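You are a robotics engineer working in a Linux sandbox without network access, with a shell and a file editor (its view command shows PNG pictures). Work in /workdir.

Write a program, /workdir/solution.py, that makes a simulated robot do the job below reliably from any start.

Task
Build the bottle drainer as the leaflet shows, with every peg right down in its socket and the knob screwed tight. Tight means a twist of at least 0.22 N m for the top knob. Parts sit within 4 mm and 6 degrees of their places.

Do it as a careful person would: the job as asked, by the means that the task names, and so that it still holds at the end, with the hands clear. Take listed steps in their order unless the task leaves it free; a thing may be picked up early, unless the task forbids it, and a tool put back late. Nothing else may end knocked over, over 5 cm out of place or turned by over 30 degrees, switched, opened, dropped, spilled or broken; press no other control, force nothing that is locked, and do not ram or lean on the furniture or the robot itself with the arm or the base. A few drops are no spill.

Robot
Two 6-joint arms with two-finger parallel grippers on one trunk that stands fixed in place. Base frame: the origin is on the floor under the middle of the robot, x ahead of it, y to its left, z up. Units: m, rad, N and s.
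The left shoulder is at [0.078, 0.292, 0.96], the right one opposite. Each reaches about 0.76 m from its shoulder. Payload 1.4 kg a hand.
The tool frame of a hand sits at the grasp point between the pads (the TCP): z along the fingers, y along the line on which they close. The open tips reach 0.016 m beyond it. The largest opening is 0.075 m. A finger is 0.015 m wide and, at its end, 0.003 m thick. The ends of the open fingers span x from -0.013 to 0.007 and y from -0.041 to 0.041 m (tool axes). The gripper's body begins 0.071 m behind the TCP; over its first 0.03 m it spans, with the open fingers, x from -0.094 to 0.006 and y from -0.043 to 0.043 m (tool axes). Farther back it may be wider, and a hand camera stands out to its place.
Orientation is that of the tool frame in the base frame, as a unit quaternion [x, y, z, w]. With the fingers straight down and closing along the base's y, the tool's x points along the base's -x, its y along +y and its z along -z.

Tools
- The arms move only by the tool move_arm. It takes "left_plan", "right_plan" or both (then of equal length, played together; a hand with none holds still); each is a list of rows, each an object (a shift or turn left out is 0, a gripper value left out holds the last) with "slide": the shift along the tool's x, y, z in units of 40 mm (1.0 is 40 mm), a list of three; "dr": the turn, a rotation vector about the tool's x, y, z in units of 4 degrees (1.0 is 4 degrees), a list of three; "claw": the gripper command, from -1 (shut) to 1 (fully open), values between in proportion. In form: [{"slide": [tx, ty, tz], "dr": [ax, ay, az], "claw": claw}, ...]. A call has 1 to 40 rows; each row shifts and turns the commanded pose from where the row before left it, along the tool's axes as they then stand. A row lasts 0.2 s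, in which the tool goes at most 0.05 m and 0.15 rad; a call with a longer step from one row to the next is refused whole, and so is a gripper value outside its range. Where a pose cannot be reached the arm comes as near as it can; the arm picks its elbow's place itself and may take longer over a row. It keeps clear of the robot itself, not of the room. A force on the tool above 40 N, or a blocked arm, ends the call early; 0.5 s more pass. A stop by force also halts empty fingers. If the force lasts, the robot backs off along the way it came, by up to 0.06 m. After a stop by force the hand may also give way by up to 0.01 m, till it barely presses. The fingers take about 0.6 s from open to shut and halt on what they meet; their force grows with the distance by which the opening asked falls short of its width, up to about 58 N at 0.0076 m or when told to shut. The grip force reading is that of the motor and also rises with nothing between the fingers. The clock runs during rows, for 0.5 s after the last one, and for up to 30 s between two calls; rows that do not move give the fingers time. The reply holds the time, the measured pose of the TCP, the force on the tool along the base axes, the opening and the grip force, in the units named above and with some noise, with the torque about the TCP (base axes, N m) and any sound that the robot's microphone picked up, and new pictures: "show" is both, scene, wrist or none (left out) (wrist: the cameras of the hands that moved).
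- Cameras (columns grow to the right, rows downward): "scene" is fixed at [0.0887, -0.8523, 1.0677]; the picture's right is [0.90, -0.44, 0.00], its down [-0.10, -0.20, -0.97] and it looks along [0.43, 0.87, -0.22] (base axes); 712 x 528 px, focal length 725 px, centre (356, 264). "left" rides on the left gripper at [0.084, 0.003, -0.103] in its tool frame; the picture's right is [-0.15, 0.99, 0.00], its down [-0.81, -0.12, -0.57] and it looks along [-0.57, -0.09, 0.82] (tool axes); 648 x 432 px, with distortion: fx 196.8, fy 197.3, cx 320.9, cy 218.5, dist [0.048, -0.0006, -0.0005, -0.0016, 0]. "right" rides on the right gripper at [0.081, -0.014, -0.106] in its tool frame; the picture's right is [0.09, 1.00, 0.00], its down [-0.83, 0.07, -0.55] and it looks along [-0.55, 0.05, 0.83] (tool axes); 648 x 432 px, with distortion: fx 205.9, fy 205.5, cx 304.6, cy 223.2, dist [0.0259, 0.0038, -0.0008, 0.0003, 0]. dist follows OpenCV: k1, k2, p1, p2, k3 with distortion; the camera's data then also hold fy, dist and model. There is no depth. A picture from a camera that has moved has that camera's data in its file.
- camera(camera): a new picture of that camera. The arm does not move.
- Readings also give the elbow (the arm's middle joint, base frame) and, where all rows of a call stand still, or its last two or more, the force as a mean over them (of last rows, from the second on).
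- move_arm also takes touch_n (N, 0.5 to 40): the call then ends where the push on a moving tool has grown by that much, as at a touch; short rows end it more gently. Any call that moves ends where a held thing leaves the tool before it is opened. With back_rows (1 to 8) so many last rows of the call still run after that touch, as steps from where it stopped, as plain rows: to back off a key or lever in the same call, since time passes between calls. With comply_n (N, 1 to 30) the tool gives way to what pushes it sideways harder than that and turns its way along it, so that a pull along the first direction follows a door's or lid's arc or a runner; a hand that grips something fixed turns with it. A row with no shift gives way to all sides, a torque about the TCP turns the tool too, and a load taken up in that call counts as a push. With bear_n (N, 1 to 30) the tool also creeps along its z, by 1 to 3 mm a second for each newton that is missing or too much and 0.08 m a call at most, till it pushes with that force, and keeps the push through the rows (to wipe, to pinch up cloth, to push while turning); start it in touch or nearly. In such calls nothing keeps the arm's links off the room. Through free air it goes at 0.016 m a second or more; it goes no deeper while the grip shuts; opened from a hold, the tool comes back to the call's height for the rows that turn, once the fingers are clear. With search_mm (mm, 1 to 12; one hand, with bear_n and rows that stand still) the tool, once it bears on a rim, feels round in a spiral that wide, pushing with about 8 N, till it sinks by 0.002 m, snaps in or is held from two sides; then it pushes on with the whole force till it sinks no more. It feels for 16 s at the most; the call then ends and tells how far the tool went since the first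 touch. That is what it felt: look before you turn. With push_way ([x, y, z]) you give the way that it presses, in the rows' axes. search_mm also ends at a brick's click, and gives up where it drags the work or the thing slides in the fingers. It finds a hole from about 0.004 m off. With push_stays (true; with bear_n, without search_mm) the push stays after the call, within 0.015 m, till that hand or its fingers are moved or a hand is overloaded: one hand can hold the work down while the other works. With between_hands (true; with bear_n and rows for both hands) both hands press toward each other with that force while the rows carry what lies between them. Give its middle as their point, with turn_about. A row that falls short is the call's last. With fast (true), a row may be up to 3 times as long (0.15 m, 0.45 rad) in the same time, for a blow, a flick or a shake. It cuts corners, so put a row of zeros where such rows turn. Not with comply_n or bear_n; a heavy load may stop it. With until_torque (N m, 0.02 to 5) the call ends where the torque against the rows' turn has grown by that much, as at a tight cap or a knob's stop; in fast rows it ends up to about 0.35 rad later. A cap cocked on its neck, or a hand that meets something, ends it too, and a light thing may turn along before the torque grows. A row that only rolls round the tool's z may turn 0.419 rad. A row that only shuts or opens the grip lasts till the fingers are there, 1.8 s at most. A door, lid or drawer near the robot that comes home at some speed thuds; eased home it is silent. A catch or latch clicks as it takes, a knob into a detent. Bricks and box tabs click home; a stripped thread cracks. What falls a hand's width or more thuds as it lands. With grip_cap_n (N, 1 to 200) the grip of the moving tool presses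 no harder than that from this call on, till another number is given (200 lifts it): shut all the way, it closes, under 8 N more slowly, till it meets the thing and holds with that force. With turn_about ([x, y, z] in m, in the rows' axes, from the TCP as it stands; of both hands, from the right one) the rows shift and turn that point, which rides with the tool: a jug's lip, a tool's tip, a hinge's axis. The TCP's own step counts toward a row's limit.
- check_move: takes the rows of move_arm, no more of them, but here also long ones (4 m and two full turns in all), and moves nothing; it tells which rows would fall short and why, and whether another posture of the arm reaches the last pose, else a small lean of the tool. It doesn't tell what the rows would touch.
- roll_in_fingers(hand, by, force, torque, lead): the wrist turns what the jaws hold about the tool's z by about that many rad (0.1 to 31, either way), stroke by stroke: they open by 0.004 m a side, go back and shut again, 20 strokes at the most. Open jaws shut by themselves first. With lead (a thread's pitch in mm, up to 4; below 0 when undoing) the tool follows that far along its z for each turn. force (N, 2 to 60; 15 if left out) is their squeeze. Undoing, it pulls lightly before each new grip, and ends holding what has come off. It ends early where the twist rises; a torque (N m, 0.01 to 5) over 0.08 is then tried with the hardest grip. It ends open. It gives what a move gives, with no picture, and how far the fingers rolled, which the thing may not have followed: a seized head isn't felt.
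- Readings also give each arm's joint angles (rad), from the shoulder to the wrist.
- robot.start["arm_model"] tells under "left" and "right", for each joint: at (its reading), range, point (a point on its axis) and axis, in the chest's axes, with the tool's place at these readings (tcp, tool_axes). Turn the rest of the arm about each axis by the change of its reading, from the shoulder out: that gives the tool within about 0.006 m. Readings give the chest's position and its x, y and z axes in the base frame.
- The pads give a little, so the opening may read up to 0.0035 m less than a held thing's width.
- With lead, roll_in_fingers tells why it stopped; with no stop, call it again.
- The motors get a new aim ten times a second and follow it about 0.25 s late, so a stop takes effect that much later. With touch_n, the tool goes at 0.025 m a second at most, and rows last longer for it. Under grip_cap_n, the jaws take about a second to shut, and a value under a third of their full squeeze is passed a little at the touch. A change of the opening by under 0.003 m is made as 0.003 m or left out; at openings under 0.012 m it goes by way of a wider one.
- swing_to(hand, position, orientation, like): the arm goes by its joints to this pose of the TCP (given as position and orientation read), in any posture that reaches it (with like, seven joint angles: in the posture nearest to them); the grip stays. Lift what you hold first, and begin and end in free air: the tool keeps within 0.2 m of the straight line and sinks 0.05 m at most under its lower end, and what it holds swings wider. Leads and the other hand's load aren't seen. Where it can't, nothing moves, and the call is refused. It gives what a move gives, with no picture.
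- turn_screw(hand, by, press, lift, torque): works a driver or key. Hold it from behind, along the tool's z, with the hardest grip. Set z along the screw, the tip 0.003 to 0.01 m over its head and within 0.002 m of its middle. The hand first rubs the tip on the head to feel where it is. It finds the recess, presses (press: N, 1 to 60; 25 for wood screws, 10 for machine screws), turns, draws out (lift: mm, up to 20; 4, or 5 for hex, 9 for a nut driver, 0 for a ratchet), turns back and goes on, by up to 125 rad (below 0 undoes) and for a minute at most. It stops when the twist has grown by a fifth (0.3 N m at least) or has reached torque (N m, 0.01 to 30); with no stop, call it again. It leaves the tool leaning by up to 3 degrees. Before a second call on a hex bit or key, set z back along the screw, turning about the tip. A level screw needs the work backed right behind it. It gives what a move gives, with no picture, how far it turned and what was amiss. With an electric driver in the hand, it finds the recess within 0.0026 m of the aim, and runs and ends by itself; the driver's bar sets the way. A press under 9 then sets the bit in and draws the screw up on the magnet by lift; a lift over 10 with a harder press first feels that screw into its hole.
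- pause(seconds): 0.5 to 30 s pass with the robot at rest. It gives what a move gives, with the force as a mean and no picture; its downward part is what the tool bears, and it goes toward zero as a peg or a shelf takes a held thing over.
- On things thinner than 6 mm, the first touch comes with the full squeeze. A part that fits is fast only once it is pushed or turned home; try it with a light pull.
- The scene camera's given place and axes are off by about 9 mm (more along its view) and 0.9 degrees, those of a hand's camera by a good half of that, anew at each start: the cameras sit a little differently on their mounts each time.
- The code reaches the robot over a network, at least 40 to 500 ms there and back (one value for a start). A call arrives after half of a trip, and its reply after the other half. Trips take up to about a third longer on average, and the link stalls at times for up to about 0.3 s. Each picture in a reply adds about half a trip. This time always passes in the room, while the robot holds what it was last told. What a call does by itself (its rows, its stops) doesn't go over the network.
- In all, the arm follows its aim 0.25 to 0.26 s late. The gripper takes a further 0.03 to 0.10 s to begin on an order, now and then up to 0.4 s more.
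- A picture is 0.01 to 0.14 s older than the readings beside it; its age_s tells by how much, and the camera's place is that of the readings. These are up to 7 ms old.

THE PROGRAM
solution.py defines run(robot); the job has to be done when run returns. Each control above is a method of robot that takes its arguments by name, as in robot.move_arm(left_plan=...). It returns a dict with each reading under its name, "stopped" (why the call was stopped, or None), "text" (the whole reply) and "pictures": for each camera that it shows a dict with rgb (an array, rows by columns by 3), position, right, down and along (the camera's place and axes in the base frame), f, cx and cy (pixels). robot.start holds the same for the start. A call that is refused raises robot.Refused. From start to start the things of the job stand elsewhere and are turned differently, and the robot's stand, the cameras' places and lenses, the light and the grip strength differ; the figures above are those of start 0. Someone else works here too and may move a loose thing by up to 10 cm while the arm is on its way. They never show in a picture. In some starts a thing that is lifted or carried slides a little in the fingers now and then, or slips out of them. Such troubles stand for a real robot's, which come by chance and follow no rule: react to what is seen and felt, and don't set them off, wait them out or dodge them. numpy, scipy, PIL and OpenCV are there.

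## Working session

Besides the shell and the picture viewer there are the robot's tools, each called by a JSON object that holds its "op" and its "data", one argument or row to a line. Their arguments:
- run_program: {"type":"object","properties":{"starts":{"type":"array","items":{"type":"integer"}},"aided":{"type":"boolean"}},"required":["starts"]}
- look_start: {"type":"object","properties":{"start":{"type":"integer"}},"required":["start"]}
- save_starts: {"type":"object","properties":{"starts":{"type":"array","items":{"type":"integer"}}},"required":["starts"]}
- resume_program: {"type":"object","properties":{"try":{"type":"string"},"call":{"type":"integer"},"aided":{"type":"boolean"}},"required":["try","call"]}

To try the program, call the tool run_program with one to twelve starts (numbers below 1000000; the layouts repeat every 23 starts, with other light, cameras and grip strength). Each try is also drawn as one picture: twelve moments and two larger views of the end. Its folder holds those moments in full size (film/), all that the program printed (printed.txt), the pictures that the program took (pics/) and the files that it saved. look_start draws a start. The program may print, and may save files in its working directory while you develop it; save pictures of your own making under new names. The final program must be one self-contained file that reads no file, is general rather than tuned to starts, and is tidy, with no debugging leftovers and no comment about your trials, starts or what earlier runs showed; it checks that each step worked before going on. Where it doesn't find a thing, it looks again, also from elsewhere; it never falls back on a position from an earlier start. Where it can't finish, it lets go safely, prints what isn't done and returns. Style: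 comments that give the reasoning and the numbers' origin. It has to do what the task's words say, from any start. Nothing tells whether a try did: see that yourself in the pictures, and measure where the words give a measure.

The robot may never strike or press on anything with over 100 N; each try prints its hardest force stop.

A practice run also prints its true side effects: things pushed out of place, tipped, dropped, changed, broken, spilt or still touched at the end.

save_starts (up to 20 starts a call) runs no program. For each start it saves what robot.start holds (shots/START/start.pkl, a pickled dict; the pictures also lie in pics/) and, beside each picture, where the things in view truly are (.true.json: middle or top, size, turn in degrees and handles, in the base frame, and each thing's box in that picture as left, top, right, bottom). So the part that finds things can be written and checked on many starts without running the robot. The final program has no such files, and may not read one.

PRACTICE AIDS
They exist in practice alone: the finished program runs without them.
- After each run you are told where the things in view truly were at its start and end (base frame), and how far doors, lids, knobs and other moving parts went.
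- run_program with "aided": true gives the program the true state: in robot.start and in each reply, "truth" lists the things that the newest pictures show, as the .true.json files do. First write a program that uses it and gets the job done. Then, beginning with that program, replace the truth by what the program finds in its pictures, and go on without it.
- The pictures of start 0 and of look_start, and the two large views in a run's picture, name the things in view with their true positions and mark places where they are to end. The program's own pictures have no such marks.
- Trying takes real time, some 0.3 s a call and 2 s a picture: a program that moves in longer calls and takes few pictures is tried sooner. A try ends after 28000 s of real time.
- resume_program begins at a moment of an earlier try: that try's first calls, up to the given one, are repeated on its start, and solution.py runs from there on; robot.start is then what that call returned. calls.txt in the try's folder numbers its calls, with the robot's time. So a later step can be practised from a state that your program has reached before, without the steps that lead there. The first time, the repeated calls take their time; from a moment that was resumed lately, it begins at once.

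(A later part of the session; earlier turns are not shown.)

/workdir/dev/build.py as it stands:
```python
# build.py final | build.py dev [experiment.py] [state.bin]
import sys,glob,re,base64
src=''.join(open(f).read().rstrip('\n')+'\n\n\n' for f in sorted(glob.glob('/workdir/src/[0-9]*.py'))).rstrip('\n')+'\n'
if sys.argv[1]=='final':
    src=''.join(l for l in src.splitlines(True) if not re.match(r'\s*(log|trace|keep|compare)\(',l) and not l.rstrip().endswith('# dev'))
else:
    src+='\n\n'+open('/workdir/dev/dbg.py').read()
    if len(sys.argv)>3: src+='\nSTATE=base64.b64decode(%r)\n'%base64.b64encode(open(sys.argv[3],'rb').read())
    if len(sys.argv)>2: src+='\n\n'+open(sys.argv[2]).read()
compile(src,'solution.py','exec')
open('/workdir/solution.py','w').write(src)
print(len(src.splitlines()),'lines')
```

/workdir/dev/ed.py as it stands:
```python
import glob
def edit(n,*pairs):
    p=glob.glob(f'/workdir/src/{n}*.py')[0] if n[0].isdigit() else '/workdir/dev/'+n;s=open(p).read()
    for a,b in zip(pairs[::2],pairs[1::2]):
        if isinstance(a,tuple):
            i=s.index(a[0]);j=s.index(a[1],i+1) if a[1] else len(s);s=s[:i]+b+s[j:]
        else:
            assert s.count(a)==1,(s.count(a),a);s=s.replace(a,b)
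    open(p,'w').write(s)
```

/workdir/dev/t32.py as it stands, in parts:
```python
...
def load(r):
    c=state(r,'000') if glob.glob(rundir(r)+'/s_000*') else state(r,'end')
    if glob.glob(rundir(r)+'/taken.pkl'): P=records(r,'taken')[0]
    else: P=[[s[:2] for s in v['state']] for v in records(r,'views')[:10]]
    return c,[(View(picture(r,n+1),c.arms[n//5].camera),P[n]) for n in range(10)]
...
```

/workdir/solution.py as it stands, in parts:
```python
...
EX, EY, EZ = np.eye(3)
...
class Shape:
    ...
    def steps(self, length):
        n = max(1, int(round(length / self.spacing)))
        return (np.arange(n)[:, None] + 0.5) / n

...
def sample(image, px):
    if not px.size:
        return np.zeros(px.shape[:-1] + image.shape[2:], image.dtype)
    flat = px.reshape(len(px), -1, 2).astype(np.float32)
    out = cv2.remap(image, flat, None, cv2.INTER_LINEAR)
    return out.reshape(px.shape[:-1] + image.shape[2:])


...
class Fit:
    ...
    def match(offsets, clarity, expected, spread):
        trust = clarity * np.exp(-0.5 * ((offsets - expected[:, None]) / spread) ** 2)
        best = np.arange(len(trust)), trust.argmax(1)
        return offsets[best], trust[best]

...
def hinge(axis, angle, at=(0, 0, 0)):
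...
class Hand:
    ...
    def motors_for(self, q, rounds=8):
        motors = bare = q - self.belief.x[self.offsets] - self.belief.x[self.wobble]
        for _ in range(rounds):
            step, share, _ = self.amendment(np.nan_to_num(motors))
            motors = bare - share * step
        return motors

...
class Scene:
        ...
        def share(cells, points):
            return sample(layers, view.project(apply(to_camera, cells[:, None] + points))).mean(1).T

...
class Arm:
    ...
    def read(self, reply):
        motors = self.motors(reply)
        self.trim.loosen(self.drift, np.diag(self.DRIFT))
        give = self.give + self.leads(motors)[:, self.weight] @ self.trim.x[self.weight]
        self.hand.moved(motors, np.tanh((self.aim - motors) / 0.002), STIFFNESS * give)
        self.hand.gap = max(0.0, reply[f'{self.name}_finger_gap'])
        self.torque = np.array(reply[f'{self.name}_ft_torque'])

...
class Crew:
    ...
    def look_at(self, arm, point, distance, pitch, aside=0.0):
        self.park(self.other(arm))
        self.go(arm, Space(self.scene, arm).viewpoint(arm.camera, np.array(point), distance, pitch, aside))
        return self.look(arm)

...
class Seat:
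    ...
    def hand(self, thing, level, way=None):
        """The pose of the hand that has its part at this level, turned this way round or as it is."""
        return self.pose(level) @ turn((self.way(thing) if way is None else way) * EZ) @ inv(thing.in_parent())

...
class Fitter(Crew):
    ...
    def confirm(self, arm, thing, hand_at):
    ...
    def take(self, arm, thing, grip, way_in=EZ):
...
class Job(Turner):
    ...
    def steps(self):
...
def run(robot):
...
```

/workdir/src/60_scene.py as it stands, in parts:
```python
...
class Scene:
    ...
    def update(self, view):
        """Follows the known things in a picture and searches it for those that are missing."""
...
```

```bash
cd /workdir/dev; python - <<'E'
from ed import edit
def doc(f,head,text):
    pad=' '*(len(head)-len(head.lstrip())+4);edit(f,head+'\n',head+'\n'+pad+'"""'+text+'"""\n')
doc('40','def sample(image, px):',"The image's values between its pixels; zero outside it.")
doc('40','    def match(offsets, clarity, expected, spread):','For each point, the offset of the likeliest edge and how far it is trusted.')
doc('50','def hinge(axis, angle, at=(0, 0, 0)):','The pose, or an array of them, turned about x, y or z (0, 1 or 2).')
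edit('55',"class Table:\n",'class Table:\n    """The table\'s top; it also keeps the scale that all parts share."""\n\n')
doc('55','    def motors_for(self, q, rounds=8):',"The motors' angles that give this true posture, sag and play apart.")
doc('70','    def read(self, reply):',"Takes in the readings of a reply.")
doc('80','    def look_at(self, arm, point, distance, pitch, aside=0.0):',"Takes a picture of a point, with the other arm out of the way, and learns from it.")
doc('85','    def confirm(self, arm, thing, hand_at):',"Checks by a new picture that a thing is still where its grasp was planned.")
doc('85','    def take(self, arm, thing, grip, way_in=EZ):',"Grasps a part, which from then on rides on the hand.")
doc('90','    def steps(self):',"What is to be done, in the leaflet's order: each step's name and its action.")
doc('90','def run(robot):',"Builds the drainer; where a step fails for good, puts down what is held and tells what is left.")
E
python build.py final; python lint.py; awk 'length>120{print FNR": "length}' ../solution.py; cp ../solution.py final_v1.py; rm -rf src_bak9; cp -r ../src src_bak9; tail -32 ../solution.py
```

```text
2520 lines
unused def run
undefined []
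                (self.over.receive if norm(self.over.offset(thing)[:2]) < 8 * MM else Thing.fall)(thing)
                thing = None
                arm.bear(0)
            if not thing and arm.opening == 0:
                arm.jaws(min(OPEN, arm.hand.gap + SLACK))
            self.back_off(arm)

    def persist(self, what, step, attempts=12):
        """Tries a step till it works."""
        for _ in range(attempts):
            try:
                self.recover()
                step()
                return True
            except (Trouble, ValueError, IndexError) as why:    # the latter two: a fit or a plan without a solution
                print(f'Trying to {what}: {why}.')
        return False

    def clear_away(self):
        for arm in self.arms:
            self.park(arm)


def run(robot):
    """Builds the drainer; where a step fails for good, puts down what is held and tells what is left."""
    job = Job(robot)
    steps = job.steps()
    while steps and job.persist(*steps[0]):
        steps.pop(0)
    job.persist('put down what is held', job.set_down)
    job.persist('clear the hands away', job.clear_away)
    print('Not done: ' + '; '.join(what for what, _ in steps) if steps else 'The drainer is built.')
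```

{"op": "run_program", "data": {
  "starts": [92,100,101,102,104,105,107,109,111,112,113,114]
}}

```text
start 92: the program ran to its end; ended at 1581 s after 775 calls; force stops 0; side effects: none; picture: runs/034_start92/film.png
truly, at the start (base frame, m): drip dish middle [0.528, 0.068, 0.821], turned 103.0 degrees; green hub middle [0.663, 0.302, 0.745], turned 139.0 degrees; red hub middle [0.385, -0.205, 0.745], turned -156.0 degrees; drainer peg middle [0.457, 0.347, 0.781], turned 25.0 degrees; drainer peg middle [0.505, 0.364, 0.781], turned 122.0 degrees; drainer peg middle [0.472, 0.304, 0.781], turned -92.0 degrees; drainer peg middle [0.521, 0.321, 0.781], turned 155.0 degrees; drainer peg middle [0.488, 0.26, 0.781], turned -114.0 degrees; drainer peg middle [0.536, 0.277, 0.781], turned 56.0 degrees; drainer peg middle [0.503, -0.199, 0.781], turned 107.0 degrees; drainer peg middle [0.553, -0.21, 0.781], turned 155.0 degrees; drainer peg middle [0.494, -0.244, 0.781], turned -107.0 degrees; drainer peg middle [0.544, -0.255, 0.781], turned 65.0 degrees; drainer peg middle [0.484, -0.289, 0.781], turned 137.0 degrees; drainer peg middle [0.534, -0.3, 0.781], turned 88.0 degrees; wooden spacer middle [0.733, -0.239, 0.745], turned 170.0 degrees
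truly, at the end (base frame, m): drip dish middle [0.522, 0.072, 0.821], turned -139.0 degrees; green hub middle [0.523, 0.072, 0.776], turned 161.0 degrees; red hub middle [0.522, 0.072, 0.889], turned 101.0 degrees; drainer peg middle [0.534, 0.013, 0.807], turned 106.0 degrees; drainer peg middle [0.563, 0.026, 0.919], turned -39.0 degrees; drainer peg middle [0.478, 0.032, 0.807], turned 14.0 degrees; drainer peg middle [0.543, 0.13, 0.919], turned -41.0 degrees; drainer peg middle [0.58, 0.052, 0.807], turned -71.0 degrees; drainer peg middle [0.583, 0.083, 0.919], turned -70.0 degrees; drainer peg middle [0.466, 0.092, 0.807], turned -20.0 degrees; drainer peg middle [0.503, 0.015, 0.919], turned 163.0 degrees; drainer peg middle [0.512, 0.131, 0.807], turned 134.0 degrees; drainer peg middle [0.463, 0.06, 0.92], turned 30.0 degrees; drainer peg middle [0.568, 0.112, 0.807], turned -79.0 degrees; drainer peg middle [0.483, 0.117, 0.919], turned -56.0 degrees; wooden spacer middle [0.522, 0.073, 0.832], turned 49.0 degrees
Trying to fit peg 5 in the red hub: the peg may have slid in the fingers.
The drainer is built.

start 100: the program ran to its end; ended at 1507 s after 707 calls; force stops 0; side effects: none; picture: runs/034_start100/film.png
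truly, at the start (base frame, m): drip dish middle [0.498, -0.079, 0.819], turned 175.0 degrees; green hub middle [0.709, -0.099, 0.74], turned -176.0 degrees; red hub middle [0.715, 0.231, 0.74], turned -47.0 degrees; drainer peg middle [0.485, 0.218, 0.778], turned -60.0 degrees; drainer peg middle [0.536, 0.232, 0.778], turned 7.0 degrees; drainer peg middle [0.498, 0.172, 0.778], turned 140.0 degrees; drainer peg middle [0.549, 0.186, 0.778], turned -133.0 degrees; drainer peg middle [0.51, 0.126, 0.778], turned 114.0 degrees; drainer peg middle [0.561, 0.14, 0.778], turned -148.0 degrees; drainer peg middle [0.443, -0.362, 0.778], turned -44.0 degrees; drainer peg middle [0.489, -0.335, 0.778], turned -135.0 degrees; drainer peg middle [0.468, -0.403, 0.778], turned 32.0 degrees; drainer peg middle [0.513, -0.376, 0.778], turned 11.0 degrees; drainer peg middle [0.492, -0.445, 0.778], turned -171.0 degrees; drainer peg middle [0.538, -0.417, 0.778], turned -166.0 degrees; wooden spacer middle [0.703, -0.498, 0.74], turned 90.0 degrees
truly, at the end (base frame, m): drip dish middle [0.457, -0.063, 0.819], turned -76.0 degrees; green hub middle [0.457, -0.064, 0.772], turned -76.0 degrees; red hub middle [0.457, -0.063, 0.889], turned 103.0 degrees; drainer peg middle [0.397, -0.046, 0.804], turned 74.0 degrees; drainer peg middle [0.475, -0.003, 0.92], turned -100.0 degrees; drainer peg middle [0.5, -0.109, 0.92], turned -70.0 degrees; drainer peg middle [0.413, -0.017, 0.92], turned 104.0 degrees; drainer peg middle [0.438, -0.124, 0.92], turned -84.0 degrees; drainer peg middle [0.395, -0.078, 0.92], turned 154.0 degrees; drainer peg middle [0.412, -0.106, 0.804], turned 107.0 degrees; drainer peg middle [0.517, -0.049, 0.921], turned 90.0 degrees; drainer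 peg middle [0.502, -0.021, 0.804], turned -172.0 degrees; drainer peg middle [0.442, -0.003, 0.804], turned -117.0 degrees; drainer peg middle [0.517, -0.081, 0.804], turned -7.0 degrees; wooden spacer middle [0.458, -0.063, 0.831], turned -24.0 degrees; top knob middle [0.457, -0.063, 0.936], turned 137.0 degrees
Trying to fit peg 3 in the green hub: there is no clear way for the arm.
Trying to fit peg 3 in the green hub: there is no clear way for the arm.
Trying to fit peg 6 in the green hub: the peg has missed its socket.
The drainer is built.

start 101: the program ran to its end; ended at 1399 s after 673 calls; force stops 0; side effects: none; picture: runs/034_start101/film.png
truly, at the start (base frame, m): drip dish middle [0.525, -0.076, 0.826], turned 67.0 degrees; green hub middle [0.65, 0.177, 0.756], turned -29.0 degrees; red hub middle [0.644, -0.296, 0.756], turned -112.0 degrees; drainer peg middle [0.504, 0.236, 0.789], turned 115.0 degrees; drainer peg middle [0.544, 0.212, 0.789], turned -21.0 degrees; drainer peg middle [0.482, 0.199, 0.789], turned 166.0 degrees; drainer peg middle [0.523, 0.175, 0.789], turned -3.0 degrees; drainer peg middle [0.461, 0.163, 0.789], turned -104.0 degrees; drainer peg middle [0.501, 0.139, 0.789], turned -3.0 degrees; drainer peg middle [0.405, -0.245, 0.789], turned 162.0 degrees; drainer peg middle [0.452, -0.238, 0.789], turned -76.0 degrees; drainer peg middle [0.411, -0.287, 0.789], turned 161.0 degrees; drainer peg middle [0.458, -0.28, 0.789], turned 107.0 degrees; drainer peg middle [0.417, -0.329, 0.789], turned -110.0 degrees; drainer peg middle [0.464, -0.322, 0.789], turned 164.0 degrees; wooden spacer middle [0.542, -0.246, 0.756], turned 128.0 degrees
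truly, at the end (base frame, m): drip dish middle [0.5, -0.049, 0.826], turned -162.0 degrees; green hub middle [0.5, -0.049, 0.784], turned 136.0 degrees; red hub middle [0.5, -0.049, 0.888], turned 139.0 degrees; drainer peg middle [0.539, -0.087, 0.812], turned 152.0 degrees; drainer peg middle [0.555, -0.06, 0.915], turned -116.0 degrees; drainer peg middle [0.537, -0.007, 0.915], turned 63.0 degrees; drainer peg middle [0.482, 0.004, 0.915], turned -126.0 degrees; drainer peg middle [0.447, -0.064, 0.812], turned -33.0 degrees; drainer peg middle [0.486, -0.103, 0.812], turned 125.0 degrees; drainer peg middle [0.553, -0.034, 0.812], turned -60.0 degrees; drainer peg middle [0.464, -0.091, 0.916], turned -62.0 degrees; drainer peg middle [0.513, 0.005, 0.812], turned -50.0 degrees; drainer peg middle [0.518, -0.102, 0.916], turned 116.0 degrees; drainer peg middle [0.446, -0.039, 0.916], turned 158.0 degrees; wooden spacer middle [0.5, -0.05, 0.836], turned 22.0 degrees; top knob middle [0.5, -0.049, 0.929], turned 154.0 degrees
The drainer is built.

start 102: the program ran to its end; ended at 1428 s after 694 calls; force stops 0; side effects: none; picture: runs/034_start102/film.png
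truly, at the start (base frame, m): drip dish middle [0.463, -0.101, 0.826], turned 106.0 degrees; green hub middle [0.66, 0.106, 0.748], turned 45.0 degrees; red hub middle [0.73, -0.125, 0.748], turned 87.0 degrees; drainer peg middle [0.516, 0.182, 0.785], turned -96.0 degrees; drainer peg middle [0.563, 0.158, 0.785], turned 30.0 degrees; drainer peg middle [0.494, 0.139, 0.785], turned 12.0 degrees; drainer peg middle [0.541, 0.115, 0.785], turned -84.0 degrees; drainer peg middle [0.473, 0.097, 0.785], turned -92.0 degrees; drainer peg middle [0.52, 0.073, 0.785], turned -110.0 degrees; drainer peg middle [0.455, -0.333, 0.785], turned -141.0 degrees; drainer peg middle [0.508, -0.333, 0.785], turned -73.0 degrees; drainer peg middle [0.455, -0.38, 0.785], turned 136.0 degrees; drainer peg middle [0.508, -0.38, 0.785], turned 19.0 degrees; drainer peg middle [0.454, -0.428, 0.785], turned 141.0 degrees; drainer peg middle [0.507, -0.428, 0.785], turned -129.0 degrees; wooden spacer middle [0.587, 0.218, 0.748], turned 131.0 degrees
truly, at the end (base frame, m): drip dish middle [0.458, -0.079, 0.826], turned 99.0 degrees; green hub middle [0.457, -0.079, 0.78], turned 38.0 degrees; red hub middle [0.458, -0.079, 0.896], turned 102.0 degrees; drainer peg middle [0.506, -0.041, 0.812], turned -116.0 degrees; drainer peg middle [0.437, -0.139, 0.927], turned -164.0 degrees; drainer peg middle [0.4, -0.056, 0.812], turned -43.0 degrees; drainer peg middle [0.396, -0.092, 0.927], turned -113.0 degrees; drainer peg middle [0.448, -0.018, 0.812], turned -140.0 degrees; drainer peg middle [0.415, -0.032, 0.927], turned 136.0 degrees; drainer peg middle [0.466, -0.141, 0.812], turned -140.0 degrees; drainer peg middle [0.409, -0.118, 0.812], turned -53.0 degrees; drainer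 peg middle [0.515, -0.102, 0.812], turned -150.0 degrees; drainer peg middle [0.499, -0.126, 0.928], turned -122.0 degrees; drainer peg middle [0.518, -0.067, 0.928], turned -47.0 degrees; drainer peg middle [0.477, -0.021, 0.928], turned 44.0 degrees; wooden spacer middle [0.458, -0.079, 0.838], turned 171.0 degrees
Trying to fit peg 5 in the red hub: there is no clear way for the arm.
The drainer is built.

start 104: the program ran to its end; ended at 1792 s after 760 calls; force stops 0; side effects: none; picture: runs/034_start104/film.png
truly, at the start (base frame, m): drip dish middle [0.584, -0.067, 0.836], turned -83.0 degrees; green hub middle [0.64, 0.221, 0.758], turned 178.0 degrees; red hub middle [0.71, -0.33, 0.758], turned 96.0 degrees; drainer peg middle [0.437, 0.236, 0.795], turned -169.0 degrees; drainer peg middle [0.489, 0.241, 0.795], turned 149.0 degrees; drainer peg middle [0.441, 0.19, 0.795], turned 142.0 degrees; drainer peg middle [0.493, 0.194, 0.795], turned -53.0 degrees; drainer peg middle [0.445, 0.143, 0.795], turned 79.0 degrees; drainer peg middle [0.498, 0.147, 0.795], turned 10.0 degrees; drainer peg middle [0.476, -0.282, 0.795], turned 145.0 degrees; drainer peg middle [0.527, -0.294, 0.795], turned 31.0 degrees; drainer peg middle [0.465, -0.328, 0.795], turned -72.0 degrees; drainer peg middle [0.516, -0.34, 0.795], turned 35.0 degrees; drainer peg middle [0.454, -0.373, 0.795], turned 96.0 degrees; drainer peg middle [0.505, -0.386, 0.795], turned -46.0 degrees; wooden spacer middle [0.616, -0.392, 0.758], turned 164.0 degrees
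truly, at the end (base frame, m): drip dish middle [0.503, -0.015, 0.836], turned -17.0 degrees; green hub middle [0.503, -0.015, 0.79], turned -143.0 degrees; red hub middle [0.503, -0.015, 0.905], turned -76.0 degrees; drainer peg middle [0.454, -0.052, 0.821], turned -137.0 degrees; drainer peg middle [0.485, -0.076, 0.936], turned -19.0 degrees; drainer peg middle [0.446, 0.009, 0.821], turned -167.0 degrees; drainer peg middle [0.459, 0.03, 0.936], turned -171.0 degrees; drainer peg middle [0.51, -0.076, 0.821], turned 97.0 degrees; drainer peg middle [0.442, -0.031, 0.936], turned -61.0 degrees; drainer peg middle [0.562, 0.0, 0.936], turned -42.0 degrees; drainer peg middle [0.495, 0.046, 0.821], turned -149.0 degrees; drainer peg middle [0.545, -0.059, 0.936], turned 152.0 degrees; drainer peg middle [0.552, 0.021, 0.821], turned -164.0 degrees; drainer peg middle [0.519, 0.044, 0.936], turned -50.0 degrees; drainer peg middle [0.559, -0.039, 0.821], turned 25.0 degrees; wooden spacer middle [0.503, -0.014, 0.847], turned -19.0 degrees
Trying to fit peg 5 in the green hub: the peg was not right down.
The drainer is built.

start 105: the program ran to its end; ended at 1636 s after 770 calls; force stops 0; side effects: none; picture: runs/034_start105/film.png
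truly, at the start (base frame, m): drip dish middle [0.602, -0.205, 0.818], turned -175.0 degrees; green hub middle [0.675, -0.404, 0.742], turned -21.0 degrees; red hub middle [0.295, -0.08, 0.742], turned -44.0 degrees; drainer peg middle [0.401, 0.221, 0.778], turned -180.0 degrees; drainer peg middle [0.451, 0.21, 0.778], turned 150.0 degrees; drainer peg middle [0.391, 0.175, 0.778], turned 107.0 degrees; drainer peg middle [0.442, 0.164, 0.778], turned 4.0 degrees; drainer peg middle [0.381, 0.13, 0.778], turned 69.0 degrees; drainer peg middle [0.432, 0.119, 0.778], turned -66.0 degrees; drainer peg middle [0.284, -0.23, 0.778], turned 94.0 degrees; drainer peg middle [0.334, -0.219, 0.778], turned -90.0 degrees; drainer peg middle [0.294, -0.276, 0.778], turned 28.0 degrees; drainer peg middle [0.344, -0.265, 0.778], turned 112.0 degrees; drainer peg middle [0.304, -0.321, 0.778], turned 38.0 degrees; drainer peg middle [0.354, -0.31, 0.778], turned -63.0 degrees; wooden spacer middle [0.442, 0.024, 0.742], turned -27.0 degrees
truly, at the end (base frame, m): drip dish middle [0.601, -0.203, 0.818], turned -147.0 degrees; green hub middle [0.601, -0.204, 0.773], turned 33.0 degrees; red hub middle [0.601, -0.204, 0.887], turned 94.0 degrees; drainer peg middle [0.663, -0.2, 0.917], turned 18.0 degrees; drainer peg middle [0.635, -0.255, 0.917], turned -1.0 degrees; drainer peg middle [0.651, -0.171, 0.804], turned 165.0 degrees; drainer peg middle [0.566, -0.152, 0.917], turned 155.0 degrees; drainer peg middle [0.604, -0.264, 0.804], turned 20.0 degrees; drainer peg middle [0.546, -0.176, 0.804], turned -71.0 degrees; drainer peg middle [0.574, -0.258, 0.918], turned 22.0 degrees; drainer peg middle [0.549, -0.237, 0.804], turned -65.0 degrees; drainer peg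 middle [0.54, -0.207, 0.918], turned 19.0 degrees; drainer peg middle [0.655, -0.231, 0.804], turned -144.0 degrees; drainer peg middle [0.627, -0.149, 0.918], turned -43.0 degrees; drainer peg middle [0.597, -0.143, 0.804], turned 112.0 degrees; wooden spacer middle [0.6, -0.203, 0.83], turned 93.0 degrees
Trying to fit the knob: the knob has not caught the thread.
The drainer is built.

start 107: the program ran to its end; ended at 1510 s after 754 calls; force stops 0; side effects: none; picture: runs/034_start107/film.png
truly, at the start (base frame, m): drip dish middle [0.595, -0.077, 0.828], turned -104.0 degrees; green hub middle [0.639, 0.211, 0.756], turned 86.0 degrees; red hub middle [0.5, -0.515, 0.756], turned -70.0 degrees; drainer peg middle [0.393, 0.215, 0.79], turned 91.0 degrees; drainer peg middle [0.442, 0.212, 0.79], turned 69.0 degrees; drainer peg middle [0.391, 0.171, 0.79], turned -126.0 degrees; drainer peg middle [0.439, 0.169, 0.79], turned 30.0 degrees; drainer peg middle [0.389, 0.128, 0.79], turned 131.0 degrees; drainer peg middle [0.437, 0.125, 0.79], turned 149.0 degrees; drainer peg middle [0.462, -0.275, 0.79], turned 166.0 degrees; drainer peg middle [0.509, -0.265, 0.79], turned -20.0 degrees; drainer peg middle [0.47, -0.317, 0.79], turned 104.0 degrees; drainer peg middle [0.517, -0.308, 0.79], turned -76.0 degrees; drainer peg middle [0.478, -0.36, 0.79], turned 46.0 degrees; drainer peg middle [0.526, -0.351, 0.79], turned -33.0 degrees; wooden spacer middle [0.626, -0.322, 0.756], turned 75.0 degrees
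truly, at the end (base frame, m): drip dish middle [0.516, -0.012, 0.828], turned 93.0 degrees; green hub middle [0.516, -0.012, 0.785], turned -89.0 degrees; red hub middle [0.516, -0.012, 0.892], turned -88.0 degrees; drainer peg middle [0.517, -0.069, 0.814], turned -51.0 degrees; drainer peg middle [0.547, -0.061, 0.92], turned 30.0 degrees; drainer peg middle [0.543, 0.039, 0.92], turned 110.0 degrees; drainer peg middle [0.574, -0.01, 0.92], turned -12.0 degrees; drainer peg middle [0.566, -0.04, 0.814], turned 35.0 degrees; drainer peg middle [0.565, 0.017, 0.814], turned 15.0 degrees; drainer peg middle [0.468, -0.042, 0.814], turned 101.0 degrees; drainer peg middle [0.515, 0.045, 0.814], turned 180.0 degrees; drainer peg middle [0.467, 0.015, 0.815], turned 12.0 degrees; drainer peg middle [0.489, -0.062, 0.921], turned -51.0 degrees; drainer peg middle [0.485, 0.036, 0.921], turned -17.0 degrees; drainer peg middle [0.459, -0.014, 0.921], turned -47.0 degrees; wooden spacer middle [0.516, -0.013, 0.839], turned 50.0 degrees
Trying to fit peg 3 in the green hub: there is no clear way for the arm.
The drainer is built.

start 109: the program ran to its end; ended at 1948 s after 787 calls; force stops 0; side effects: none; picture: runs/034_start109/film.png
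truly, at the start (base frame, m): drip dish middle [0.527, -0.103, 0.83], turned -41.0 degrees; green hub middle [0.418, -0.515, 0.755], turned -23.0 degrees; red hub middle [0.611, 0.199, 0.755], turned -103.0 degrees; drainer peg middle [0.438, 0.235, 0.791], turned 122.0 degrees; drainer peg middle [0.488, 0.231, 0.791], turned 49.0 degrees; drainer peg middle [0.434, 0.189, 0.791], turned 81.0 degrees; drainer peg middle [0.485, 0.185, 0.791], turned 35.0 degrees; drainer peg middle [0.431, 0.144, 0.791], turned -137.0 degrees; drainer peg middle [0.481, 0.14, 0.791], turned -141.0 degrees; drainer peg middle [0.41, -0.297, 0.791], turned 42.0 degrees; drainer peg middle [0.461, -0.301, 0.791], turned -22.0 degrees; drainer peg middle [0.407, -0.343, 0.791], turned 22.0 degrees; drainer peg middle [0.458, -0.346, 0.791], turned -115.0 degrees; drainer peg middle [0.404, -0.389, 0.791], turned 86.0 degrees; drainer peg middle [0.455, -0.392, 0.791], turned 141.0 degrees; wooden spacer middle [0.556, -0.283, 0.755], turned 78.0 degrees
truly, at the end (base frame, m): drip dish middle [0.49, -0.018, 0.83], turned -6.0 degrees; green hub middle [0.489, -0.018, 0.785], turned 114.0 degrees; red hub middle [0.49, -0.018, 0.897], turned 50.0 degrees; drainer peg middle [0.43, -0.011, 0.816], turned 129.0 degrees; drainer peg middle [0.443, 0.021, 0.927], turned -80.0 degrees; drainer peg middle [0.465, 0.037, 0.816], turned 102.0 degrees; drainer peg middle [0.433, -0.038, 0.927], turned -11.0 degrees; drainer peg middle [0.537, -0.056, 0.927], turned -16.0 degrees; drainer peg middle [0.48, -0.077, 0.927], turned 51.0 degrees; drainer peg middle [0.525, 0.03, 0.816], turned 170.0 degrees; drainer peg middle [0.545, 0.003, 0.928], turned 175.0 degrees; drainer peg middle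 [0.549, -0.024, 0.816], turned 146.0 degrees; drainer peg middle [0.5, 0.041, 0.928], turned 54.0 degrees; drainer peg middle [0.513, -0.072, 0.816], turned -170.0 degrees; drainer peg middle [0.454, -0.066, 0.816], turned -165.0 degrees; wooden spacer middle [0.489, -0.017, 0.841], turned -125.0 degrees
Trying to fit peg 2 in the green hub: there is no clear way for the arm.
Trying to fit the knob: the knob is not where it was.
Trying to fit peg 5 in the red hub: the peg may have slid in the fingers.
The drainer is built.

start 111: the program ran to its end; ended at 1399 s after 701 calls; force stops 0; side effects: none; picture: runs/034_start111/film.png
truly, at the start (base frame, m): drip dish middle [0.547, -0.051, 0.825], turned -116.0 degrees; green hub middle [0.704, 0.268, 0.749], turned 134.0 degrees; red hub middle [0.303, -0.108, 0.749], turned -139.0 degrees; drainer peg middle [0.54, 0.29, 0.785], turned -171.0 degrees; drainer peg middle [0.591, 0.281, 0.785], turned -65.0 degrees; drainer peg middle [0.532, 0.244, 0.785], turned 177.0 degrees; drainer peg middle [0.583, 0.236, 0.785], turned -57.0 degrees; drainer peg middle [0.524, 0.198, 0.785], turned 2.0 degrees; drainer peg middle [0.575, 0.19, 0.785], turned -20.0 degrees; drainer peg middle [0.409, -0.243, 0.785], turned 42.0 degrees; drainer peg middle [0.46, -0.235, 0.785], turned -66.0 degrees; drainer peg middle [0.415, -0.289, 0.785], turned 11.0 degrees; drainer peg middle [0.466, -0.281, 0.785], turned -66.0 degrees; drainer peg middle [0.422, -0.335, 0.785], turned -139.0 degrees; drainer peg middle [0.473, -0.327, 0.785], turned 179.0 degrees; wooden spacer middle [0.628, -0.369, 0.749], turned -68.0 degrees
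truly, at the end (base frame, m): drip dish middle [0.544, -0.05, 0.825], turned -7.0 degrees; green hub middle [0.544, -0.05, 0.78], turned -130.0 degrees; red hub middle [0.544, -0.05, 0.893], turned -8.0 degrees; drainer peg middle [0.485, -0.04, 0.811], turned -85.0 degrees; drainer peg middle [0.486, -0.073, 0.924], turned -120.0 degrees; drainer peg middle [0.565, -0.107, 0.811], turned -126.0 degrees; drainer peg middle [0.495, -0.012, 0.924], turned -104.0 degrees; drainer peg middle [0.506, -0.097, 0.811], turned 83.0 degrees; drainer peg middle [0.535, -0.112, 0.924], turned 144.0 degrees; drainer peg middle [0.583, -0.004, 0.811], turned 169.0 degrees; drainer peg middle [0.604, -0.061, 0.811], turned 53.0 degrees; drainer peg middle [0.523, 0.006, 0.811], turned -157.0 degrees; drainer peg middle [0.552, 0.01, 0.924], turned 144.0 degrees; drainer peg middle [0.6, -0.028, 0.925], turned 70.0 degrees; drainer peg middle [0.591, -0.088, 0.924], turned 56.0 degrees; wooden spacer middle [0.543, -0.05, 0.837], turned 113.0 degrees
The drainer is built.

start 112: the program ran to its end; ended at 1426 s after 750 calls; force stops 0; side effects: none; picture: runs/034_start112/film.png
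truly, at the start (base frame, m): drip dish middle [0.526, -0.074, 0.82], turned -20.0 degrees; green hub middle [0.28, 0.03, 0.742], turned 139.0 degrees; red hub middle [0.552, -0.337, 0.742], turned -143.0 degrees; drainer peg middle [0.403, 0.256, 0.779], turned 64.0 degrees; drainer peg middle [0.454, 0.242, 0.779], turned 116.0 degrees; drainer peg middle [0.391, 0.21, 0.779], turned 120.0 degrees; drainer peg middle [0.442, 0.196, 0.779], turned -132.0 degrees; drainer peg middle [0.379, 0.164, 0.779], turned -165.0 degrees; drainer peg middle [0.43, 0.15, 0.779], turned 78.0 degrees; drainer peg middle [0.266, -0.293, 0.779], turned -106.0 degrees; drainer peg middle [0.317, -0.282, 0.779], turned 125.0 degrees; drainer peg middle [0.276, -0.34, 0.779], turned 170.0 degrees; drainer peg middle [0.328, -0.328, 0.779], turned -84.0 degrees; drainer peg middle [0.287, -0.386, 0.779], turned -3.0 degrees; drainer peg middle [0.338, -0.374, 0.779], turned -125.0 degrees; wooden spacer middle [0.662, 0.119, 0.742], turned -108.0 degrees
truly, at the end (base frame, m): drip dish middle [0.523, -0.071, 0.82], turned 95.0 degrees; green hub middle [0.523, -0.071, 0.773], turned 155.0 degrees; red hub middle [0.523, -0.071, 0.889], turned 95.0 degrees; drainer peg middle [0.56, -0.123, 0.92], turned -102.0 degrees; drainer peg middle [0.473, -0.107, 0.805], turned -114.0 degrees; drainer peg middle [0.467, -0.045, 0.805], turned -85.0 degrees; drainer peg middle [0.586, -0.065, 0.92], turned 67.0 degrees; drainer peg middle [0.574, -0.035, 0.805], turned -93.0 degrees; drainer peg middle [0.518, -0.009, 0.805], turned -135.0 degrees; drainer peg middle [0.497, -0.128, 0.921], turned -149.0 degrees; drainer peg middle [0.487, -0.021, 0.921], turned -30.0 degrees; drainer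 peg middle [0.461, -0.077, 0.921], turned -167.0 degrees; drainer peg middle [0.548, -0.015, 0.921], turned -172.0 degrees; drainer peg middle [0.529, -0.132, 0.805], turned -150.0 degrees; drainer peg middle [0.579, -0.096, 0.805], turned 50.0 degrees; wooden spacer middle [0.522, -0.071, 0.831], turned 59.0 degrees
Trying to fit the knob: the knob may have slid in the fingers.
The drainer is built.

start 113: the program ran to its end; ended at 1555 s after 783 calls; force stops 0; side effects: none; picture: runs/034_start113/film.png
truly, at the start (base frame, m): drip dish middle [0.632, -0.088, 0.813], turned -174.0 degrees; green hub middle [0.58, 0.162, 0.743], turned -147.0 degrees; red hub middle [0.691, -0.268, 0.743], turned 170.0 degrees; drainer peg middle [0.436, 0.263, 0.776], turned 135.0 degrees; drainer peg middle [0.482, 0.252, 0.776], turned -35.0 degrees; drainer peg middle [0.427, 0.221, 0.776], turned -84.0 degrees; drainer peg middle [0.473, 0.211, 0.776], turned -97.0 degrees; drainer peg middle [0.417, 0.18, 0.776], turned 89.0 degrees; drainer peg middle [0.463, 0.169, 0.776], turned -171.0 degrees; drainer peg middle [0.458, -0.204, 0.776], turned -88.0 degrees; drainer peg middle [0.504, -0.213, 0.776], turned 31.0 degrees; drainer peg middle [0.449, -0.246, 0.776], turned -57.0 degrees; drainer peg middle [0.496, -0.255, 0.776], turned 45.0 degrees; drainer peg middle [0.441, -0.287, 0.776], turned 132.0 degrees; drainer peg middle [0.487, -0.297, 0.776], turned -57.0 degrees; wooden spacer middle [0.484, -0.11, 0.743], turned -102.0 degrees
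truly, at the end (base frame, m): drip dish middle [0.58, -0.086, 0.813], turned 153.0 degrees; green hub middle [0.58, -0.086, 0.772], turned 149.0 degrees; red hub middle [0.58, -0.086, 0.875], turned -27.0 degrees; drainer peg middle [0.554, -0.136, 0.903], turned 79.0 degrees; drainer peg middle [0.58, -0.031, 0.8], turned -77.0 degrees; drainer peg middle [0.55, -0.038, 0.903], turned 146.0 degrees; drainer peg middle [0.524, -0.089, 0.903], turned 126.0 degrees; drainer peg middle [0.606, -0.035, 0.903], turned -131.0 degrees; drainer peg middle [0.61, -0.133, 0.903], turned -1.0 degrees; drainer peg middle [0.532, -0.058, 0.8], turned -159.0 degrees; drainer peg middle [0.531, -0.113, 0.8], turned -76.0 degrees; drainer peg middle [0.628, -0.059, 0.8], turned 47.0 degrees; drainer peg middle [0.627, -0.114, 0.8], turned 126.0 degrees; drainer peg middle [0.635, -0.083, 0.904], turned -22.0 degrees; drainer peg middle [0.579, -0.141, 0.8], turned -26.0 degrees; wooden spacer middle [0.579, -0.085, 0.823], turned 73.0 degrees
Trying to fit peg 2 in the green hub: the peg did not go in.
Trying to fit peg 5 in the red hub: the peg did not go in.
The drainer is built.

start 114: the program ran to its end; ended at 1580 s after 745 calls; force stops 0; side effects: none; picture: runs/034_start114/film.png
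truly, at the start (base frame, m): drip dish middle [0.551, -0.066, 0.815], turned -169.0 degrees; green hub middle [0.379, -0.281, 0.744], turned -169.0 degrees; red hub middle [0.567, 0.334, 0.744], turned 112.0 degrees; drainer peg middle [0.48, 0.194, 0.778], turned -156.0 degrees; drainer peg middle [0.528, 0.197, 0.778], turned -98.0 degrees; drainer peg middle [0.483, 0.151, 0.778], turned 91.0 degrees; drainer peg middle [0.531, 0.154, 0.778], turned -84.0 degrees; drainer peg middle [0.485, 0.108, 0.778], turned -156.0 degrees; drainer peg middle [0.534, 0.111, 0.778], turned 66.0 degrees; drainer peg middle [0.482, -0.266, 0.778], turned 7.0 degrees; drainer peg middle [0.529, -0.278, 0.778], turned 37.0 degrees; drainer peg middle [0.471, -0.308, 0.778], turned 54.0 degrees; drainer peg middle [0.518, -0.32, 0.778], turned 158.0 degrees; drainer peg middle [0.461, -0.35, 0.778], turned 171.0 degrees; drainer peg middle [0.507, -0.362, 0.778], turned 78.0 degrees; wooden spacer middle [0.626, -0.286, 0.744], turned 69.0 degrees
truly, at the end (base frame, m): drip dish middle [0.509, -0.008, 0.815], turned -37.0 degrees; green hub middle [0.509, -0.008, 0.773], turned 20.0 degrees; red hub middle [0.509, -0.008, 0.879], turned -97.0 degrees; drainer peg middle [0.456, -0.028, 0.802], turned 7.0 degrees; drainer peg middle [0.532, -0.061, 0.907], turned -63.0 degrees; drainer peg middle [0.474, -0.054, 0.907], turned 140.0 degrees; drainer peg middle [0.452, -0.001, 0.907], turned -21.0 degrees; drainer peg middle [0.465, 0.028, 0.802], turned 3.0 degrees; drainer peg middle [0.487, 0.045, 0.907], turned 90.0 degrees; drainer peg middle [0.518, 0.048, 0.802], turned 153.0 degrees; drainer peg middle [0.499, -0.064, 0.802], turned -142.0 degrees; drainer peg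 middle [0.565, -0.015, 0.908], turned 102.0 degrees; drainer peg middle [0.552, -0.044, 0.802], turned -28.0 degrees; drainer peg middle [0.543, 0.037, 0.908], turned 24.0 degrees; drainer peg middle [0.562, 0.012, 0.802], turned -122.0 degrees; wooden spacer middle [0.508, -0.008, 0.826], turned -44.0 degrees
Trying to fit peg 1 in the red hub: the peg is not where it was.
The drainer is built.
```

```bash
cd /workdir/dev; ls ../runs/034_start104 ../runs/034_start104/film; cat t33.py; cat > t47.py <<'E'
import glob,pickle,numpy as np,collections
C=collections.Counter();E=collections.Counter()
for d in sorted(glob.glob('/workdir/runs/0[23]*')):
    try: f=open(d+'/calls.pkl','rb')
    except OSError: continue
    seq={'green hub':[],'red hub':[]}
    try:
        while 1:
            n,x=pickle.load(f);T={t['name']:t for t in x.get('truth') or []}
            for h in seq:
                if h in T and 'drip dish' in T and np.hypot(*np.subtract(T[h]['centre'],T['drip dish']['centre'])[:2])<.002 and T[h]['centre'][2]-T['drip dish']['centre'][2]<(-.03 if h[0]=='g' else .075):
                    seq[h].append((T[h]['yaw']-T['drip dish']['yaw']+30)%60-30)
    except EOFError: pass
    for h,s in seq.items():
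        C.update((h[0],v) for v in s)
        if s and max(map(abs,s))>=5: print(d[-11:],h,dict(collections.Counter(s)),'end',s[-1])
print(sorted(C.items()))
E
python t47.py
```

```text
../runs/034_start104:
calls.txt
film
film.png
pics
printed.txt
solution.py

../runs/034_start104/film:
00_0s.png
01_42s.png
02_124s.png
03_180s.png
04_265s.png
05_428s.png
06_598s.png
07_922s.png
08_1079s.png
09_1263s.png
10_1556s.png
11_1792s.png
# true proudness of the pegs at the end of runs
exec(open('lib.py').read())
import os
for d in sorted(glob.glob('/workdir/runs/'+sys.argv[1]+'_*')):
    r=os.path.basename(d).replace('start','');C=records(r,'calls');best={}
    T=[x['truth'] for n,x in C if x.get('truth')][-1]
    dish=[t for t in T if 'dish' in t['name']]
    if not dish: continue
    sc=(dish[0]['size'][0]+dish[0]['size'][2])/.435
    hubs=[t for t in T if 'hub' in t['name']];out=[]
    for t in T:
        if 'drainer peg' in t['name']:
            e=[]
            for h in hubs:
                v=np.array(t['centre'])-h['centre'];rr=norm(v[:2])-(.04145+.0295*np.sin(35*DEG))*sc;z=v[2]+.0275*sc-(.0334+.0295*np.cos(35*DEG))*sc
                e.append(np.array([rr*np.sin(35*DEG)+z*np.cos(35*DEG),rr*np.cos(35*DEG)-z*np.sin(35*DEG)]))
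            out.append(min(e,key=norm)[0])
    print(r,(np.sort(out)*1e3).round(1))
/021_start0 green hub {0.0: 48, 1.0: 7, 2.0: 6, -1.0: 75, -2.0: 2, -3.0: 1, 7.0: 151, 6.0: 72} end 7.0
/021_start1 green hub {1.0: 38, 0.0: 166, 2.0: 3, -1.0: 248, -5.0: 47, 6.0: 5, 8.0: 2, 7.0: 29} end -1.0
021_start10 green hub {-1.0: 24, 0.0: 60, 1.0: 26, -2.0: 69, -3.0: 1, -7.0: 52, -6.0: 41} end -6.0
021_start16 green hub {-1.0: 16, -2.0: 9, 0.0: 51, 1.0: 24, 2.0: 1, 7.0: 2, 5.0: 1, 3.0: 27, 4.0: 25, -6.0: 11, -7.0: 11, 6.0: 4} end 6.0
021_start18 green hub {0.0: 71, -1.0: 2, 1.0: 18, 2.0: 2, 3.0: 1, -3.0: 73, -2.0: 1, -6.0: 17, -5.0: 40, -4.0: 261} end -3.0
/021_start6 green hub {0.0: 53, -1.0: 41, 1.0: 18, 2.0: 1, 3.0: 1, 5.0: 4, -2.0: 1, -3.0: 48, -4.0: 8} end -3.0
/021_start7 green hub {4.0: 17, 3.0: 32, 0.0: 35, 1.0: 20, 7.0: 99, 2.0: 72, -6.0: 32, -4.0: 1} end 7.0
/024_start1 green hub {0.0: 163, 1.0: 41, -1.0: 39, -5.0: 9, -7.0: 58, -6.0: 73, -4.0: 188, -3.0: 74, -2.0: 10, 4.0: 5, 7.0: 131, 6.0: 2, 3.0: 3, 2.0: 6, 5.0: 1, 8.0: 2} end -3.0
024_start16 green hub {-1.0: 145, 0.0: 98, 1.0: 407, -2.0: 1, 7.0: 163, 8.0: 42, 9.0: 1, 3.0: 2, -6.0: 30, -7.0: 22, -4.0: 1, -5.0: 5, 2.0: 3, 6.0: 6, 5.0: 3, 4.0: 1, -3.0: 1} end 1.0
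/024_start7 green hub {-2.0: 51, -3.0: 4, -4.0: 3, -1.0: 76, 1.0: 14, 2.0: 6, 0.0: 94, -6.0: 10, -7.0: 38, -5.0: 1, 7.0: 196, 6.0: 67, 5.0: 4} end 7.0
/024_start8 green hub {1.0: 58, 0.0: 129, 2.0: 28, -1.0: 32, -6.0: 30, -7.0: 227, -5.0: 26, -3.0: 2, 4.0: 3, 7.0: 84, 6.0: 8, 5.0: 3, 8.0: 71, 9.0: 7, 3.0: 2, -4.0: 4, -8.0: 4} end -7.0
025_start12 green hub {0.0: 52, 1.0: 25, -1.0: 4, -2.0: 6, -5.0: 27, -4.0: 21, -3.0: 24, -6.0: 137, -7.0: 432} end -7.0
025_start13 green hub {0.0: 655, 1.0: 21, -1.0: 35, -2.0: 3, 3.0: 6, 5.0: 2, 4.0: 1, 2.0: 1} end 0.0
026_start10 red hub {5.0: 26, 4.0: 272, 3.0: 65} end 3.0
026_start38 green hub {0.0: 105, -1.0: 330, 1.0: 6, 2.0: 4, -2.0: 238, -3.0: 7, -4.0: 23, -5.0: 2} end -1.0
026_start39 green hub {-1.0: 139, 0.0: 476, 2.0: 32, 1.0: 25, -5.0: 3, -4.0: 2, -3.0: 1, -2.0: 29} end 0.0
031_start41 green hub {0.0: 40, -1.0: 87, 1.0: 1, -2.0: 45, -3.0: 24, -6.0: 3, -5.0: 444, -4.0: 1} end -5.0
031_start47 green hub {-1.0: 537, 0.0: 31, 2.0: 26, 3.0: 1, -7.0: 17, -4.0: 2, -3.0: 1, -2.0: 80} end -1.0
032_start55 green hub {0.0: 59, 1.0: 76, -4.0: 45, -3.0: 453, -1.0: 11, 2.0: 2, -5.0: 2, -2.0: 3} end -3.0
032_start67 red hub {0.0: 187, 7.0: 203, 6.0: 50} end 6.0
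033_start73 green hub {0.0: 32, -1.0: 31, 2.0: 55, 1.0: 27, 3.0: 4, -2.0: 27, -3.0: 1, -4.0: 106, -7.0: 2, -6.0: 2, -5.0: 337} end -4.0
[(('g', -8.0), 4), (('g', -7.0), 859), (('g', -6.0), 386), (('g', -5.0), 943), (('g', -4.0), 932), (('g', -3.0), 3824), (('g', -2.0), 5279), (('g', -1.0), 8374), (('g', 0.0), 16045), (('g', 1.0), 4833), (('g', 2.0), 2046), (('g', 3.0), 237), (('g', 4.0), 68), (('g', 5.0), 18), (('g', 6.0), 164), (('g', 7.0), 855), (('g', 8.0), 117), (('g', 9.0), 8), (('r', -3.0), 5), (('r', -2.0), 796), (('r', -1.0), 4231), (('r', 0.0), 13166), (('r', 1.0), 4003), (('r', 2.0), 509), (('r', 3.0), 897), (('r', 4.0), 887), (('r', 5.0), 26), (('r', 6.0), 50), (('r', 7.0), 203)]
```

```bash
cd /workdir; ls; ls src dev; wc -l src/*.py solution.py; cat dev/t47.py
```

```text
dev
old
pics
runs
shots
solution.py
src
start0
dev:
P.pkl
a.jpg
a.txt
a1.jpg
a2.jpg
b.txt
base0.py
build.py
c1.py
cam_014_1.pkl
cam_014_3.pkl
cam_014_4.pkl
cam_014_5.pkl
cam_014_6.pkl
cam_014_7.pkl
col.pkl
dbg.py
e.py
e1.py
e2.py
e3.py
e40.py
ed.py
faults.py
final_v1.py
g1.py
g2.py
g3.py
g4.py
g5.py
k1.py
k2.py
k3.py
k4.py
k5.py
k6.py
k7.py
k8.py
k9.py
kin.py
kinfit.py
knobviews.pkl
lay.py
ld.py
leaf.png
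lib.py
lint.py
m.py
m0.jpg
m1.jpg
m2.jpg
m3.jpg
mkf.py
models0.py
mv.py
o0.txt
o1.txt
plan0.py
poses.pkl
poses2.pkl
poses3.pkl
r1.py
shp.py
spacerviews.pkl
src_bak1
src_bak2
src_bak3
src_bak4
src_bak5
src_bak6
src_bak7
src_bak8
src_bak9
sum.py
t1.py
t10.py
t11.py
t12.py
t13.py
t14.py
t15.py
t16.py
t17.py
t18.py
t19.py
t2.py
t20.py
t21.py
t22.py
t23.py
t24.py
t3.py
t30.py
t31.py
t32.py
t33.py
t34.py
t35.py
t4.py
t40.py
t41.py
t42.py
t43.py
t44.py
t45.py
t46.py
t47.py
t5.py
t6.py
t7.py
t8.py
t9.py
v.sh
x1.py
x10.py
x2.py
x3.py
x4.py
x5.py
x6.py
x7.py
x8.py
x9.py
xf.py
z.py
z1.py
z2.py

src:
10_geom.py
20_shape.py
30_parts.py
40_view.py
50_kin.py
55_bodies.py
60_scene.py
70_arm.py
75_space.py
80_job.py
85_handle.py
88_turn.py
90_main.py
   118 src/10_geom.py
   136 src/20_shape.py
   151 src/30_parts.py
   218 src/40_view.py
   146 src/50_kin.py
   253 src/55_bodies.py
   316 src/60_scene.py
   169 src/70_arm.py
   117 src/75_space.py
   144 src/80_job.py
   354 src/85_handle.py
   172 src/88_turn.py
   259 src/90_main.py
  2520 solution.py
  5073 total
import glob,pickle,numpy as np,collections
C=collections.Counter();E=collections.Counter()
for d in sorted(glob.glob('/workdir/runs/0[23]*')):
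    try: f=open(d+'/calls.pkl','rb')
    except OSError: continue
    seq={'green hub':[],'red hub':[]}
    try:
        while 1:
            n,x=pickle.load(f);T={t['name']:t for t in x.get('truth') or []}
            for h in seq:
                if h in T and 'drip dish' in T and np.hypot(*np.subtract(T[h]['centre'],T['drip dish']['centre'])[:2])<.002 and T[h]['centre'][2]-T['drip dish']['centre'][2]<(-.03 if h[0]=='g' else .075):
                    seq[h].append((T[h]['yaw']-T['drip dish']['yaw']+30)%60-30)
    except EOFError: pass
    for h,s in seq.items():
        C.update((h[0],v) for v in s)
        if s and max(map(abs,s))>=5: print(d[-11:],h,dict(collections.Counter(s)),'end',s[-1])
print(sorted(C.items()))
```

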